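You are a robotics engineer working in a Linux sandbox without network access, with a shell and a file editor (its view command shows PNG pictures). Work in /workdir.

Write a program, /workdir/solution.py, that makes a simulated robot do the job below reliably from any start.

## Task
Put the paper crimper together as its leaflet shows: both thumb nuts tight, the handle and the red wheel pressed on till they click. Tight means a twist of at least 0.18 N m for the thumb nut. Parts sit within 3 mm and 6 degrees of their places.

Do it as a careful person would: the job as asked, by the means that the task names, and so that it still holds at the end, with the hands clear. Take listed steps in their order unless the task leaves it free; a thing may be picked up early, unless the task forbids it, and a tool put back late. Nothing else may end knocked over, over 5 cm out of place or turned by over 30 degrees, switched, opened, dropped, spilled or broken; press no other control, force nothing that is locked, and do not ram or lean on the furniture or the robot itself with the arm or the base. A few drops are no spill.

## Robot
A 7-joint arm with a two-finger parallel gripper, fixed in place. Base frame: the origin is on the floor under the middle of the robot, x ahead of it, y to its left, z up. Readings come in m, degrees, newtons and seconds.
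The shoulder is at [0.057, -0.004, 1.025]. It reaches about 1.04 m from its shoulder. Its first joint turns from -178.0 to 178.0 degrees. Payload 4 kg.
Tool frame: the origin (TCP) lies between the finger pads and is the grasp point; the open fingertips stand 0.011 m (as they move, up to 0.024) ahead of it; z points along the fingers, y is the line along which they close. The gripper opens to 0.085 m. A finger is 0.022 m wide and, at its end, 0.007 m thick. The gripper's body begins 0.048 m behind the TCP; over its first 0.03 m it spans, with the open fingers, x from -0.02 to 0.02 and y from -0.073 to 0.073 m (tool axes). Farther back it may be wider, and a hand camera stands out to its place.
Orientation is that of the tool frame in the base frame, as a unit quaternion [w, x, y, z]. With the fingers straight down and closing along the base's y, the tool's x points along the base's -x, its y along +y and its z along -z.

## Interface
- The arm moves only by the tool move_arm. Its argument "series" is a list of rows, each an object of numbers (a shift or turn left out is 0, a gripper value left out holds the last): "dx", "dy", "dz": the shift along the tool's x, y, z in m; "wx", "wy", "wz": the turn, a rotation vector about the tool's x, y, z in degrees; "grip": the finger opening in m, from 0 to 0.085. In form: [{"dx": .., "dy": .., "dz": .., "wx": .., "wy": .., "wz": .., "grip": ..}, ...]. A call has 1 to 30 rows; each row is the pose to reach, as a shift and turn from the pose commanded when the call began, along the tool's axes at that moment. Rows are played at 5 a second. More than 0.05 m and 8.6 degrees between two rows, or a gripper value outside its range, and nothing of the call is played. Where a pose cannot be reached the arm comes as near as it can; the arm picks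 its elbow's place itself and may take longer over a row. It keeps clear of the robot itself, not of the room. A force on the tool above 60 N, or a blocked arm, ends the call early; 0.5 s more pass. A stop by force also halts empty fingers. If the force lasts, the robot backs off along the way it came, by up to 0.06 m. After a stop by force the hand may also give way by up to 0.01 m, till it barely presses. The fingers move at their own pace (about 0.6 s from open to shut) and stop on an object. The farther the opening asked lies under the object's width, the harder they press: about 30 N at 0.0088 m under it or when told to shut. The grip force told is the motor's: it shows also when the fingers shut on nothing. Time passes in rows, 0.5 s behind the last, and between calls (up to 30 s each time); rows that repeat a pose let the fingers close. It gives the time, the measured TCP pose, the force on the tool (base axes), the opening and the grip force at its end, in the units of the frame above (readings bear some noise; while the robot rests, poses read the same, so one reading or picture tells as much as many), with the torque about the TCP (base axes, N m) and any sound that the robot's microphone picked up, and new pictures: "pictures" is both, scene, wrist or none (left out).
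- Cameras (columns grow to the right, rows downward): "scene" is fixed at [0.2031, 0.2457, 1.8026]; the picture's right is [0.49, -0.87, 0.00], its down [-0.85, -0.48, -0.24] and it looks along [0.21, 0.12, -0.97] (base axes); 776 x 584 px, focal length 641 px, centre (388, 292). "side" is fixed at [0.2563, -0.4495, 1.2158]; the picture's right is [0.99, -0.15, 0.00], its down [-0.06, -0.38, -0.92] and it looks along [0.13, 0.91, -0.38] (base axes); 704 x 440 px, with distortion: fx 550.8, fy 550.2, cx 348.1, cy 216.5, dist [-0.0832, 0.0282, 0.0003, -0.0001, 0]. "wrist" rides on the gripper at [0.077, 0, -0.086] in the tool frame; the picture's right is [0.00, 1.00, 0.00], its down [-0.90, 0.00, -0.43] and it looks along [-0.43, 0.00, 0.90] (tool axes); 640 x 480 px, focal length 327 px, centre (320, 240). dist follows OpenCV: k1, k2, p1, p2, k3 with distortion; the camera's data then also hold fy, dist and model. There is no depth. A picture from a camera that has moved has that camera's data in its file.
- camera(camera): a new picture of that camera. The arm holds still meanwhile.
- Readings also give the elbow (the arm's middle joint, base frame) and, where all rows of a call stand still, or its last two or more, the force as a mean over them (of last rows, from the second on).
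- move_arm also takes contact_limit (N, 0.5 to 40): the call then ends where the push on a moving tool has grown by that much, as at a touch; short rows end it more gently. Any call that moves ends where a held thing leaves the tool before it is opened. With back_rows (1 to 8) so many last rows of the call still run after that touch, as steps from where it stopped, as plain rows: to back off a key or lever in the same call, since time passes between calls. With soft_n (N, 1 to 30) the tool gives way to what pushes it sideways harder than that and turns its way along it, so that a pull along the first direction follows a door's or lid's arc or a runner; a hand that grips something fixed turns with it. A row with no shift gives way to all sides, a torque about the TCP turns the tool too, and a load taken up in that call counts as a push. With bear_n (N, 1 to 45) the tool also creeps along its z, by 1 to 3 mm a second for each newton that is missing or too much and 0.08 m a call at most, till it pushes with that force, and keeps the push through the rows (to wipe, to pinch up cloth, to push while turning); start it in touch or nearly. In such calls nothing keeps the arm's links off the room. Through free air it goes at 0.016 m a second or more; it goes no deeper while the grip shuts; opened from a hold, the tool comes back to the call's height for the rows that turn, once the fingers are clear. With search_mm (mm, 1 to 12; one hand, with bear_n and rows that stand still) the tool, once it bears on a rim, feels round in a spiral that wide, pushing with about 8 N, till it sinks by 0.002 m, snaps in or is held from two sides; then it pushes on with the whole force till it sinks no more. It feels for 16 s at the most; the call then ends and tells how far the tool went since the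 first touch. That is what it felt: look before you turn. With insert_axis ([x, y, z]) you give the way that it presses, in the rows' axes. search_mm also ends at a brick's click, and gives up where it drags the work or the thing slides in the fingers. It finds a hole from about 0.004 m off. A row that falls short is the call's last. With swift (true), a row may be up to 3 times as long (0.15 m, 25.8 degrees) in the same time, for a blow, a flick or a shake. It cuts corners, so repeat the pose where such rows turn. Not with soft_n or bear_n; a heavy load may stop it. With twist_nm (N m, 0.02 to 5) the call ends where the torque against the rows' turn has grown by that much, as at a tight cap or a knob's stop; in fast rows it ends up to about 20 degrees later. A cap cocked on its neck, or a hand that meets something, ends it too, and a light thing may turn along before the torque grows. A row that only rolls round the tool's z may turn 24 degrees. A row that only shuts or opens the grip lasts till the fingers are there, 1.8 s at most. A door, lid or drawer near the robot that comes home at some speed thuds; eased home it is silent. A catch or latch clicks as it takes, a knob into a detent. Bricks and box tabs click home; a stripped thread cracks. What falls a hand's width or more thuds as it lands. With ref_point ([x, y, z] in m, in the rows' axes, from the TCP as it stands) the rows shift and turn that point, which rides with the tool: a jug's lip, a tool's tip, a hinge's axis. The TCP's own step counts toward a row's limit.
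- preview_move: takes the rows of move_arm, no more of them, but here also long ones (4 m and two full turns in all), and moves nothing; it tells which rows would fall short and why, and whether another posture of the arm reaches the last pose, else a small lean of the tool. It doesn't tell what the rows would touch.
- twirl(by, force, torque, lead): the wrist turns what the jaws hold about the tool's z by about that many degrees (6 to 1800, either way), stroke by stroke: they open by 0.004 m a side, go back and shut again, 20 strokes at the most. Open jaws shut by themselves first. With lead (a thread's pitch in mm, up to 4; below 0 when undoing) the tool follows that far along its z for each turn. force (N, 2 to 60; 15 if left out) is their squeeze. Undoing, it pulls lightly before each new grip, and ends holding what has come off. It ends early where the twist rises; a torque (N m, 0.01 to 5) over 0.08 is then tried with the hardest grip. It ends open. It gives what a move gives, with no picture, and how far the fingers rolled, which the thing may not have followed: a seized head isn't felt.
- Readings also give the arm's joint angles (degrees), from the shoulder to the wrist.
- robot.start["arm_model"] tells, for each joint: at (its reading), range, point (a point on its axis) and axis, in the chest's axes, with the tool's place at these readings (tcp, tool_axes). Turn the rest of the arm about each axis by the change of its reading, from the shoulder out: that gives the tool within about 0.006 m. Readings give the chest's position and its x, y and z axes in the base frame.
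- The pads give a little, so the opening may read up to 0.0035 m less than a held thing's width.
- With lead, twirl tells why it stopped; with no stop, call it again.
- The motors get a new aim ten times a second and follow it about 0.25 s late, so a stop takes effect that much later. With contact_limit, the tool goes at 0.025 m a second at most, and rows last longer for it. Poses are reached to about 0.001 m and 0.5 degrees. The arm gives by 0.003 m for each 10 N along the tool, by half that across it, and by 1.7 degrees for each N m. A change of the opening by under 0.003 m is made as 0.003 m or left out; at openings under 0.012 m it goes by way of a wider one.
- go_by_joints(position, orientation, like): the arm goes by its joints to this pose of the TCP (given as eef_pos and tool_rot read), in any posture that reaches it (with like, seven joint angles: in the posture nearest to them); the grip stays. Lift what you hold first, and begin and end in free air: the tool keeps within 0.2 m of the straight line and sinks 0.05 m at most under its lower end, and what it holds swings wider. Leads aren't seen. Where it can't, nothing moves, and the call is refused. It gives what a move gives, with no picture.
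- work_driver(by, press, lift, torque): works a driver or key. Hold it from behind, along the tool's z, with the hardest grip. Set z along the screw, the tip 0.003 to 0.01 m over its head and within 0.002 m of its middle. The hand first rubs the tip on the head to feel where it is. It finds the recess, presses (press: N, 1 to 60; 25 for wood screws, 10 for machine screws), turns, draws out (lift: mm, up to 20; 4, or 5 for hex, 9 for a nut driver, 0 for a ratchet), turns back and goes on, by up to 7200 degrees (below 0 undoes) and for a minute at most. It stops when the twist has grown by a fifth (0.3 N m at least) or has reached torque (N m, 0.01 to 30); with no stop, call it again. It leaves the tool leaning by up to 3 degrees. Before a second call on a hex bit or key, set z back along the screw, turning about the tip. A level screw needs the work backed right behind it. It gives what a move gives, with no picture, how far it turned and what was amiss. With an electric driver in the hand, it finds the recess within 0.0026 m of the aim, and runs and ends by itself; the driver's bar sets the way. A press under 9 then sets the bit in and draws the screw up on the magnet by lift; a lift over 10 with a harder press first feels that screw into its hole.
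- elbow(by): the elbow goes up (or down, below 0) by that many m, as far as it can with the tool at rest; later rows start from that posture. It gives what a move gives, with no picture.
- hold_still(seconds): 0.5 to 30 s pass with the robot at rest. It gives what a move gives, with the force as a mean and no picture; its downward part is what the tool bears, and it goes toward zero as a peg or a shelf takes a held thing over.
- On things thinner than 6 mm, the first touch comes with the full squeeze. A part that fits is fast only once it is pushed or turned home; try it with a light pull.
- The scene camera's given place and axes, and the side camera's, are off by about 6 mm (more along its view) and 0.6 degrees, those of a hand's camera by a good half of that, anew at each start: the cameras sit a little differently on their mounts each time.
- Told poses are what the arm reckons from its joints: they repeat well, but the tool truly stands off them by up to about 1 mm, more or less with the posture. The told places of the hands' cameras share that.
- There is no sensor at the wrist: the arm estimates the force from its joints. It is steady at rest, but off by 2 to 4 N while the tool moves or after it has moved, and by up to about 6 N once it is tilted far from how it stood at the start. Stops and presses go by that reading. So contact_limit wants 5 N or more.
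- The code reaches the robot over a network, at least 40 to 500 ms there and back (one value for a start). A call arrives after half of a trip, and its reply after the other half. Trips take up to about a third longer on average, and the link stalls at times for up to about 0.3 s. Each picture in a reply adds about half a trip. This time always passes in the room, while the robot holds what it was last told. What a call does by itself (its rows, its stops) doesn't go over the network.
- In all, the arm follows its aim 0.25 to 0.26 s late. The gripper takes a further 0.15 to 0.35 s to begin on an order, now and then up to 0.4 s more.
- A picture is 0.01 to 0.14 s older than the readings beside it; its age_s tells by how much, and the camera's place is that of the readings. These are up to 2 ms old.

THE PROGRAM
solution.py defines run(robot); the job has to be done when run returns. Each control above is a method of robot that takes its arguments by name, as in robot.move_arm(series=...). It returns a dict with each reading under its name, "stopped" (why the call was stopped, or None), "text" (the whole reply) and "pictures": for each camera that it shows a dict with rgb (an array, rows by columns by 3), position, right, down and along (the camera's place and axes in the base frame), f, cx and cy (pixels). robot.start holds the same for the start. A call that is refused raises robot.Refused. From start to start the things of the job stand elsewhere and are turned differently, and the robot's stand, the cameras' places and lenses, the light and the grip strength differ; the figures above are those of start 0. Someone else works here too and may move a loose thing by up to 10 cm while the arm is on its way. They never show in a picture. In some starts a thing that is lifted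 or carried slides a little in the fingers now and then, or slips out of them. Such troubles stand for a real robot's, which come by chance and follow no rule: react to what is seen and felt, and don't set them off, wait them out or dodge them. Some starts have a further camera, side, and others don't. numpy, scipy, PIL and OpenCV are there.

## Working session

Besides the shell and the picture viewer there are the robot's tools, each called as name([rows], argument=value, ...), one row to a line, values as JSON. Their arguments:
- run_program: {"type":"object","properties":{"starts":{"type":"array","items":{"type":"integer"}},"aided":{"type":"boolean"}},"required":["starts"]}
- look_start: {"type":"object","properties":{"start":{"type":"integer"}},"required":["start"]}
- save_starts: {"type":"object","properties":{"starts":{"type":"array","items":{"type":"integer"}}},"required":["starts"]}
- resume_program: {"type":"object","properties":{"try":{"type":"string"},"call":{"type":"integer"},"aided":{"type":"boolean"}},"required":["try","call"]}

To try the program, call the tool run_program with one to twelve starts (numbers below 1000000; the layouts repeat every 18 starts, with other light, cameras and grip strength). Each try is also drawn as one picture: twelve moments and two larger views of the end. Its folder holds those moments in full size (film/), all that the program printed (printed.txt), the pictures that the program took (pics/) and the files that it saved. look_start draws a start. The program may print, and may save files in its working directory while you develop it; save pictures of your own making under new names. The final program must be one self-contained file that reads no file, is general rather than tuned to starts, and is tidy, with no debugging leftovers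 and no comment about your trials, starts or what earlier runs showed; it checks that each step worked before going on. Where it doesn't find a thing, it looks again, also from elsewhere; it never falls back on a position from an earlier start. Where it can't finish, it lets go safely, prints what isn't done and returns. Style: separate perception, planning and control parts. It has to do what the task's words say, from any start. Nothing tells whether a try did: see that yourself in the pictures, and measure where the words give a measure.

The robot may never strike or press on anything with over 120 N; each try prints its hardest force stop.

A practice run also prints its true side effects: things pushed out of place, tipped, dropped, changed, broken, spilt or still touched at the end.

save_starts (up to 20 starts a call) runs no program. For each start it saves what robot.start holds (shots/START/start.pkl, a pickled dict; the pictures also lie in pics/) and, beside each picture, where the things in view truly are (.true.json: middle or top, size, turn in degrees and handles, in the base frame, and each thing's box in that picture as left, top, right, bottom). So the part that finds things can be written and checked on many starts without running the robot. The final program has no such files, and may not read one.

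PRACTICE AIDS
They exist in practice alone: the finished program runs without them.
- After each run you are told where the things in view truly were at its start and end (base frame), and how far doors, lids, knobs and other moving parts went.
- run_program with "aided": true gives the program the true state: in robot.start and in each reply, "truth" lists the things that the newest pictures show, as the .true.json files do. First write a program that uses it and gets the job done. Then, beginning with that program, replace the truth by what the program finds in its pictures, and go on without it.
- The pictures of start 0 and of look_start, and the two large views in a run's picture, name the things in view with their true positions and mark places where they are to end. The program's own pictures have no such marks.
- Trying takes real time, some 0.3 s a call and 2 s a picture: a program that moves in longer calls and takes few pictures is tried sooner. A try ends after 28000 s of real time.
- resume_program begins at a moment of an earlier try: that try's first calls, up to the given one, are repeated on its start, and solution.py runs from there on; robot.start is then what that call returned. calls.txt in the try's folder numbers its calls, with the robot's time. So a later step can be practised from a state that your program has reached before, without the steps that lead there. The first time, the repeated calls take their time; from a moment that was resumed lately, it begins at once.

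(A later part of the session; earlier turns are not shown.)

```bash
cd /workdir; sed -n 470,870p solution.py
```

```text
# ======================================================================================================================
# Perception
# ======================================================================================================================

class View:
    """A picture with its camera. For the wrist camera it also knows the tool's pose and the fingers' gap."""

    def __init__(self, picture, mount=None, gap=None):
        rgb = picture["rgb"]
        self.f, self.middle = picture["f"], np.array([picture["cx"], picture["cy"]]) - 0.5
        if picture.get("dist") is not None:
            lens = np.array([[self.f, 0, self.middle[0]], [0, picture.get("fy", self.f), self.middle[1]], [0, 0, 1]])
            pinhole = lens.copy()
            pinhole[1, 1] = self.f
            rgb = cv2.undistort(rgb, lens, np.array(picture["dist"], float), None, pinhole)
        self.image = cv2.GaussianBlur(rgb.astype(np.float32), (0, 0), 0.6)
        self.size = np.array(rgb.shape[1::-1])
        axes = np.array([picture["right"], picture["down"], picture["along"]]).T
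        self.camera = Pose(picture["position"], Rotation.from_matrix(axes).as_matrix())
        self.tool, self.hand, self.layers = None, [], {}
        if mount is not None:
            self.tool = self.camera @ CAMERA_MOUNT.inv()
            self.camera = self.tool @ mount
            self.hand = [(shape, self.tool) for shape in hand_shapes(round(gap / MM))[:2]]

    def project(self, points):
        q = self.camera.inv() @ points
        return q[..., :2] / np.maximum(q[..., 2:], 1e-3) * self.f + self.middle

    def frames(self, points, border=6):
        """Which of the points fall inside the picture."""
        pixels = self.project(points)
        ahead = (points - self.camera.p) @ self.camera.R[:, 2] > 0.04
        return ahead & (pixels > border).all(-1) & (pixels < self.size - border).all(-1)

    def sees(self, points, others=()):
        """Which of the points are in the picture and hidden neither by the hand nor by the other things."""
        seen = self.frames(points)
        for shape, pose in self.hand + [(thing.kind.shape, thing.pose) for thing in others]:
            if seen.any() and self.may_hide(shape, pose, points):
                local = pose.inv()
                seen[seen] = ~shape.hides(local @ self.camera.p, local @ points[seen])
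        return seen

    def may_hide(self, shape, pose, points):
        sight, to_shape = unit(points - self.camera.p), pose @ shape.centre - self.camera.p
        return np.linalg.norm(np.cross(sight, to_shape), axis=1).min() < shape.radius

    def pixel_size(self, point):
        return float((point - self.camera.p) @ self.camera.R[:, 2]) / self.f

    def layer(self, name):
        """A map of how much each pixel has a colour (0 to 1), or the picture's structure tensor."""
        if not self.layers:
            self.layers = colour_layers(self.image)
            gx, gy = (cv2.Sobel(self.image, cv2.CV_32F, *order, scale=1 / 8) for order in ((1, 0), (0, 1)))
            self.layers["tensor"] = np.dstack([(gx * gx).sum(2), 2 * (gx * gy).sum(2), (gy * gy).sum(2)])
            self.layers["clear"] = np.ones(self.image.shape[:2], np.float32)
            for shape, pose in self.hand:
                self.layers["clear"] *= 1 - cv2.dilate(self.silhouette(shape, pose), np.ones((7, 7)))
        return self.layers[name]

    def silhouette(self, shape, pose):
        mask = np.zeros(self.image.shape[:2], np.uint8)
        for solid in shape.solids:
            pixels = np.clip(self.project(pose @ solid.corners), -4000, 4000)
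            cv2.fillConvexPoly(mask, cv2.convexHull(np.round(pixels * 16).astype(np.int32)), 1, shift=4)
        return mask


def sample(layer, pixels):
    pixels = np.atleast_3d(pixels.astype(np.float32)) if pixels.ndim == 3 else pixels[None].astype(np.float32)
    return cv2.remap(layer, pixels, None, cv2.INTER_LINEAR)


def colour_layers(image):
    """Rates each pixel for each of the kit's colours, by chroma and by brightness against the bench and trays."""
    r, g, b = np.moveaxis(np.log(image + 8), 2, 0)
    redness, blueness, bright = r - g, b - g, image.max(2)
    blue = ramp(blueness, 0.1, 0.17) * ramp(-redness, -0.05, 0.03)
    plain = (1 - ramp(np.abs(blueness), 0.12, 0.2)) * (1 - ramp(np.abs(redness), 0.16, 0.24))
    ground = (bright > 80) & (bright < 235) & (redness < -0.02) & ((plain > 0.5) | (blue > 0.5))
    light = bright / (np.median(bright[ground]) if ground.sum() > 500 else 160)
    grain = np.sqrt(np.maximum(cv2.blur(light * light, (5, 5)) - cv2.blur(light, (5, 5)) ** 2, 0))
    grey = plain * ramp(light, 0.35, 0.5)
    glare = np.maximum(ramp(light, 1.15, 1.35), ramp(image[..., 1], 205, 230)) * (1 - blue)
    layers = {"blue": blue * ramp(light, 0.25, 0.35),
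              "teal": ramp(-redness, 0.15, 0.26) * ramp(-blueness, -0.15, -0.08) * ramp(blueness, -0.4, -0.3),
              "gold": np.maximum(ramp(-blueness, 0.15, 0.4) * ramp(-redness, -0.7, -0.5), 0.7 * glare),
              "red": ramp(redness, 0.3, 0.55) * ramp(blueness, -0.4, -0.25),
              "black": ramp(-light, -0.9, -0.4) * ramp(-blueness, -0.3, -0.2) * ramp(blueness, -0.4, -0.25)
              * (1 - ramp(np.abs(redness), 0.2, 0.3)),
              "white": grey * (0.5 + 0.5 * ramp(light, 1.08, 1.22)),
              "steel": plain * (0.5 + 0.5 * ramp(grain, 0.04, 0.1))}
    return {name: layer.astype(np.float32) for name, layer in layers.items()}


class Outline:
    """The edge points of a shape at a pose that a view shows, with their pixels and outward normals there."""

    def __init__(self, shape, pose, view, others=()):
        eye = pose.inv() @ view.camera.p
        points, tangents, outward, silhouette = shape.outline(eye)
        self.facing = len(points)
        seen = view.frames(pose @ points) if shape is OPEN_PADS.shape else view.sees(pose @ points, others)
        points, tangents, outward = points[seen], tangents[seen], outward[seen]
        beyond = eye + (points + 1.2 * MM * outward - eye) * 3
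        self.outer = silhouette[seen] & ~shape.hides(eye, beyond)
        self.points = pose @ points
        self.pixels = view.project(self.points)
        along = unit(view.project(pose @ (points + 1e-4 * tangents)) - self.pixels)
        normals = along[:, ::-1] * (1, -1)
        outwards = view.project(pose @ (points + 1e-4 * outward)) - self.pixels
        self.normals = normals * np.where((normals * outwards).sum(1) < 0, -1, 1)[:, None]

    def __len__(self):
        return len(self.points)

    @property
    def scant(self):
        return len(self) < max(20, 0.15 * self.facing) or self.outer.sum() < 8

    def weights(self):
        """Weights that sum to one and favour the rarer directions, so that a long thing's ends count too."""
        bins = (np.arctan2(self.normals[:, 1], self.normals[:, 0]) % np.pi * 12 / np.pi).astype(int) % 12
        crowd = ndimage.convolve1d(np.bincount(bins, minlength=12), [1, 2, 3, 2, 1], mode="wrap")
        weights = (1 + self.outer) / (crowd[bins] + 0.1 * crowd.max()) ** 0.8
        return weights / weights.sum()

    def match(self, view, reach):
        """For each point, how many pixels outward the picture's edge lies, and how far it is to be trusted."""
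        steps = np.arange(-reach - 1, reach + 1.01, 0.5)
        ray = self.pixels[:, None] + steps[:, None] * self.normals[:, None]
        along = (self.normals[:, ::-1] * (1, -1))[:, None]
        profile = sum(sample(view.image, ray + k * along) for k in (-1.2, 0, 1.2)) / 3
        slope, steps = np.linalg.norm(profile[:, 2:] - profile[:, :-2], axis=2), steps[1:-1]
        inner = slope[:, 1:-1]
        peaks = inner * (inner >= slope[:, :-2]) * (inner > slope[:, 2:]) * np.exp(-0.8 * (steps[1:-1] / reach) ** 2)
        rows, best = np.arange(len(self)), peaks.argmax(1) + 1
        before, peak, after = (slope[rows, best + k] for k in (-1, 0, 1))
        offsets = steps[best] + np.clip(0.25 * (before - after) / np.minimum(before - 2 * peak + after, -1e-6), -1, 1)
        return offsets, ramp(peak, 3, 13) * (peaks.max(1) > 0)

    def support(self, view):
        """For each point, how well the picture bears it out, from 0 to 1."""
        offsets, trust = self.match(view, 2)
        slack = max(1, 0.5 * MM / view.pixel_size(self.points.mean(0)))
        return np.sqrt(trust) * ramp(-np.abs(offsets), -1.6 * slack, -0.7 * slack)

    def jacobian(self, view, origin):
        """How far each point moves outward, in pixels, for a nudge of the shape about an origin."""
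        q = view.camera.inv() @ self.points
        slopes = np.c_[self.normals, -(self.normals * q[:, :2]).sum(1) / q[:, 2]] * (view.f / q[:, 2:])
        slopes = slopes @ view.camera.R.T
        return np.c_[slopes, np.cross(self.points - origin, slopes)]


def stiffness(shift_mm, turn_degrees, axes=LEVEL, pivot=(0, 0, 0)):
    """The weight of a belief about a pose that is good to so many mm and degrees along the given axes, at a pivot
    that lies so far from the pose's origin."""
    weight = np.zeros((6, 6))
    weight[:3, :3] = axes @ np.diag((np.array(shift_mm, float) * MM) ** -2) @ axes.T
    weight[3:, 3:] = axes @ np.diag(np.radians(turn_degrees) ** -2) @ axes.T
    lever = np.eye(6)
    lever[:3, 3:] = np.cross(np.eye(3), pivot).T
    return lever.T @ weight @ lever


def robust_step(groups, weight, offset, reach):
    """The step that best meets groups of edge equations (jacobian, offsets, trust) and a belief that it is -offset."""
    step = np.zeros(len(offset))
    for _ in range(6):
        normal, pull = weight.copy(), -weight @ offset
        for jacobian, offsets, trust in groups:
            w = trust / (1 + ((offsets - jacobian @ step) / max(0.6, reach / 4)) ** 2) ** 2
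            w *= 4 * min(1, 100 / len(w))
            normal += (jacobian * w[:, None]).T @ jacobian
            pull += (jacobian * w[:, None]).T @ offsets
        step = np.linalg.solve(normal, pull)
    return step


def fit(shape, start, views, belief, others=(), reaches=(4, 3, 2, 2), prior=None):
    """Moves a shape from a pose till its edges lie on those in the views. belief ties it to the prior pose.
    The silhouette may lie a fraction of a pixel too far out or in, all round."""
    pose, prior, weight = start, prior or start, block_diag(belief, 0.4 ** -2)
    for reach in reaches:
        outlines = [(Outline(shape, pose, view, others), view) for view in views]
        groups = [(np.c_[o.jacobian(view, pose.p), o.outer], *o.match(view, reach)) for o, view in outlines if len(o) > 10]
        pose = pose.nudged(robust_step(groups, weight, np.r_[pose.offset_from(prior), 0], reach)[:6])
    return pose


def rate(kind, pose, view, others=()):
    """How well a view bears out a thing at a pose, from 0 to 1: by its edges and by its colour."""
    outline = Outline(kind.shape, pose, view, others)
    if outline.scant:
        return 0.0
    inset = max(1.5, 1.5 * MM / view.pixel_size(pose.p))
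    pixels, normals = outline.pixels[outline.outer], outline.normals[outline.outer]
    inside = np.maximum(*(sample(view.layer(kind.colour), pixels - k * inset * normals) for k in (1, 2))).mean()
    return float(outline.weights() @ outline.support(view) * ramp(inside, 0.05, 0.5))


def rate_all(kind, pose, views, others):
    return float(np.mean([rate(kind, pose, view, others) for view in views]))


def credit(thing, views, others):
    """A thing that was searched for, rated by several views; one that is mostly hidden in them counts for less."""
    outlines = [Outline(thing.kind.shape, thing.pose, view, others) for view in views]
    shown = np.mean([len(outline) / max(outline.facing, 1) for outline in outlines])
    return Thing(thing.kind, thing.pose, rate_all(thing.kind, thing.pose, views, others) * ramp(shown, 0.1, 0.6), thing.views)


def evidence(kind, pose, views, others):
    """How many more of a thing's edge points the views bear out than chance would."""
    outlines = [(Outline(kind.shape, pose, view, others), view) for view in views]
    return sum((outline.support(view) - 0.35).sum() for outline, view in outlines if not outline.scant)


def right_way_round(kind, pose, views, others):
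    """The pose or its lookalike, whichever the views show more of; in doubt, the one that is the right way up."""
    poses = [pose] if kind.lookalike is None else [pose, pose @ kind.lookalike]
    return max(poses, key=lambda p: evidence(kind, p, views, others) + 4 * p.R[2, 2] * (kind.axis is None))


def best_shift(kind, pose, view, shifts, others=()):
    """Of the shifts of a thing from a pose, the one that suits the view best: its score and the shifted pose."""
    outline = Outline(kind.shape, pose, view, others)
    if outline.scant:
        return -1.0, pose
    some = slice(None, None, 1 + len(outline) // 200)
    normals, outer, weights = outline.normals[some], outline.outer[some], outline.weights()[some]
    pixels = view.project(outline.points[some] + shifts[:, None])
    squares = np.c_[normals[:, 0] ** 2, normals.prod(1), normals[:, 1] ** 2]
    slope = np.sqrt(np.maximum((sample(view.layer("tensor"), pixels) * squares).sum(2), 0))
    score = np.average(slope / (slope + 6), axis=1, weights=weights)
    if outer.any():
        colour, inset = view.layer(kind.colour), max(2, 1.5 * MM / view.pixel_size(pose.p))
        inside, outside = (sample(colour, pixels[:, outer] + k * inset * normals[outer]) for k in (-1, 1))
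        score += 0.7 * np.average(inside - outside, axis=1, weights=weights[outer])
    return float(score.max()), pose.shifted(shifts[score.argmax()])


def grid(a, b, step):
    """Shifts on a square grid that reaches as far as two vectors do, to either side."""
    along, across = (np.arange(-n, n + 1)[:, None] * step * unit(v) for v in (a, b) for n in [int(np.linalg.norm(v) / step)])
    return (along[:, None] + across).reshape(-1, 3)


def plan_view(view, layer, height, middle, radius, cell):
    """A layer as it would look from straight above if all lay at one height, and which of its cells are seen."""
    steps = np.arange(-int(radius / cell), int(radius / cell) + 1) * cell
    points = np.dstack([*np.meshgrid(middle[0] + steps, middle[1] + steps), np.full((len(steps),) * 2, height)])
    pixels = np.clip(view.project(points), -10, 4000)
    return points, sample(view.layer(layer), pixels), sample(view.layer("clear"), pixels) * view.frames(points, 1)


@lru_cache(maxsize=None)
def footprints(kind, rest_index, cell):
    """For each yaw, a resting thing's footprint and a band round it, as masks that sum to one."""
    half = int((kind.shape.radius + 12 * MM) / cell) + 2
    band = np.ones((2 * int(max(3 * MM, 0.07 * kind.shape.radius) / cell + 1) + 1,) * 2, np.uint8)
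    prints, rest = [], kind.rests[rest_index]
    for yaw in kind.yaws(rest, 6 if kind.long else 15):
        pose = kind.resting(rest, yaw, np.zeros(3), 0)
        inside = np.zeros((2 * half + 1,) * 2, np.uint8)
        for solid in kind.shape.solids:
            corners = np.round(((pose @ solid.corners)[:, :2] / cell + half) * 16).astype(np.int32)
            cv2.fillConvexPoly(inside, cv2.convexHull(corners), 1, shift=4)
        around = cv2.dilate(inside, band, iterations=2) - cv2.dilate(inside, band if band.size > 9 else None)
        prints.append((yaw, inside.astype(np.float32) / inside.sum(), around.astype(np.float32) / around.sum()))
    return prints


def likely_places(kind, rest_index, view, middle, radius, floor, count):
    """Places (with a yaw and a score) where a patch of the kind's colour has about its footprint."""
    cell = max(1.5 * MM, kind.shape.radius / 35)
    lying = Thing(kind, kind.resting(kind.rests[rest_index], 0, middle, floor))
    height = floor + min(lying.centre[2] - floor, 0.012 if kind.name == FRAME.name else 0.02)
    points, colour, seen = plan_view(view, kind.colour, height, middle, radius + kind.shape.radius, cell)
    best, best_yaw = np.zeros_like(colour), np.zeros_like(colour)
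    for yaw, inside, around in footprints(kind, rest_index, cell):
        share, within, band_share, outside = (cv2.filter2D(layer, -1, mask, borderType=cv2.BORDER_CONSTANT)
                                              for mask in (inside, around) for layer in (seen, colour * seen))
        score = (within / np.maximum(share, 0.7) - outside / np.maximum(band_share, 0.5))
        best_yaw[score > best] = yaw
        best = np.maximum(best, score)
    best[np.linalg.norm(points[..., :2] - middle[:2], axis=2) > radius] = 0
    places = []
    while len(places) < count and best.max() > 0.17:
        at = np.unravel_index(best.argmax(), best.shape)
        places.append((points[at], float(best_yaw[at]), float(best[at])))
        best[np.linalg.norm(points - points[at], axis=2) < min(0.7 * kind.shape.radius, 0.035)] = 0
    return places


LYING = stiffness((20, 20, 0.4), (0.15, 0.15, 20))


def merit(thing, view, others):
    """A thing's quality together with how well its colour stands out along its outline."""
    return thing.quality + best_shift(thing.kind, thing.pose, view, np.zeros((1, 3)), others)[0]


def settle(kind, rest, place, yaw, floor, view, others):
    """Searches and fits a resting thing near a place. Gives its merit and the thing, or None."""
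    pixel = view.pixel_size(place)
    yaws, reach = kind.yaws(rest, 10), max(7 * MM, 5 * pixel, 0.12 * kind.shape.radius)
    if kind.long:
        turns = (0, 90, 180, 270) if kind.shape.radius > 0.12 else (0, 180)
        yaws = [yaw + k + t for k in (-4, -2, 0, 2, 4) for t in turns if t <= yaws[-1]]
    shifts = grid(X * max(reach, 0.024 * kind.long), Y * reach, max(1.3 * pixel, 0.8 * MM))
    tried = [best_shift(kind, kind.resting(rest, y, place, floor), view, shifts @ turn(Z, y).T, others) for y in yaws]
    tried.sort(key=lambda t: -t[0])
    rivals = [tried[0]] + [t for t in tried if t[1].distance(tried[0][1])[1] > 45][:1]
    fitted = []
    for score, start in rivals:
        if score > 0.25:
            pose = right_way_round(kind, fit(kind.shape, start, [view], LYING, others, (4, 3, 2)), [view], others)
            thing = Thing(kind, pose, rate(kind, pose, view, others))
            fitted.append((merit(thing, view, others), thing))
    return max(fitted, key=lambda f: f[0], default=(0, None))


def find(kind, view, middle, radius, floors, others=(), count=1, rests=(0,), least=0.45):
    """The things of a kind that a view shows round a place, lying in one of its rests (by number), best first.
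    floors(place) gives the heights that a thing may lie on there."""
    found = []
    for index in rests:
        for place, yaw, _ in likely_places(kind, index, view, middle, radius, floors(middle)[0], count + 2):
            for floor in floors(place):
                score, thing = settle(kind, kind.rests[index], place, yaw, floor, view, others)
                if thing and thing.quality > least:
                    found.append((score - 0.1 * (index >= kind.usual), thing))
    kept = []
    for _, thing in sorted(found, key=lambda f: -f[0]):
        if not any(overlap(thing, other) for other in kept):
            kept.append(thing)
    return kept[:count]


def on_bench(_):
    return [BENCH]


def standing(pose):
    """A pose set level on the bench."""
    return Pose(np.r_[pose.p[:2], BENCH], turn(Z, pose.yaw))


def patches(kind, views, middle, radius):
    """Patches of a kind's colour and size that two views show at any height: places and yaws, best first."""
    cell, found = max(1.5 * MM, kind.shape.radius / 35), []
    for view, floor in itertools.product(views, (BENCH, BENCH + 0.06)):
        for place, yaw, _ in likely_places(kind, 0, view, middle, radius, floor, 5):
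            _, inside, around = next(print_ for print_ in footprints(kind, 0, cell) if print_[0] == yaw)
            ray = (place - view.camera.p) / (place[2] - view.camera.p[2])
            places = place + (np.arange(BENCH + 0.007, BENCH + 0.135, 0.003)[:, None] - place[2]) * ray
            scores = np.min([colour_share(kind, other, places, inside, cell) - colour_share(kind, other, places, around, cell)
                             for other in views], axis=0)
            found.append((scores.max(), places[scores.argmax()], yaw))
    kept = []
    for score, place, yaw in sorted(found, key=lambda f: -f[0]):
        if score > 0.12 and all(np.linalg.norm(place - other) > 0.02 for other, _ in kept):
            kept.append((place, yaw))
    return kept


def colour_share(kind, view, places, mask, cell):
    """How much of a mask, laid level round each of the places, has the kind's colour in a view."""
    cells = (np.argwhere(mask > 0)[:, ::-1] - len(mask) // 2) * cell
    pixels = view.project(places[:, None] + np.c_[cells, np.zeros(len(cells))])
    return sample(view.layer(kind.colour), np.clip(pixels, -10, 4000)).mean(1)


ASKEW = stiffness((20, 20, 20), (15, 15, 15))
TILTS = [[LEVEL]] + [[turn(out, angle) for out, _ in ring(X, Y, count)] for angle, count in ((14, 6), (28, 8), (42, 10))]


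def fit_askew(kind, start, views, others):
    """Fits a thing that may lie any way to several views."""
    pose = right_way_round(kind, fit(kind.shape, start, views, ASKEW, others, (6, 5, 4, 3, 2, 2)), views, others)
    return Thing(kind, pose, rate_all(kind, pose, views, others), views)


def outdo(best, starts, views, floor, others):
    """The best of a thing and of those that are fitted from other poses and stay above a floor."""
    things = [fit_askew(best.kind, pose, views, others) for pose in starts]
    return max([best] + [thing for thing in things if thing.foot > floor - 2.5 * MM], key=lambda thing: thing.quality)


def find_askew(kind, views, place, yaw, floor, others):
    """The thing of a kind that two close views show at a place above a floor, however it lies there."""
    yaws = [yaw + k + t for k in (-10, -5, 0, 5, 10) for t in (0, 180)[:3 - len(kind.flips)]] if kind.long else None
    shifts = grid(X * max(0.011, 0.25 * kind.shape.radius), Y * 0.011, 1.1 * MM) @ turn(Z, yaw).T
    best = Thing(kind, Pose(), 0.0)
    for tilts in TILTS:
```

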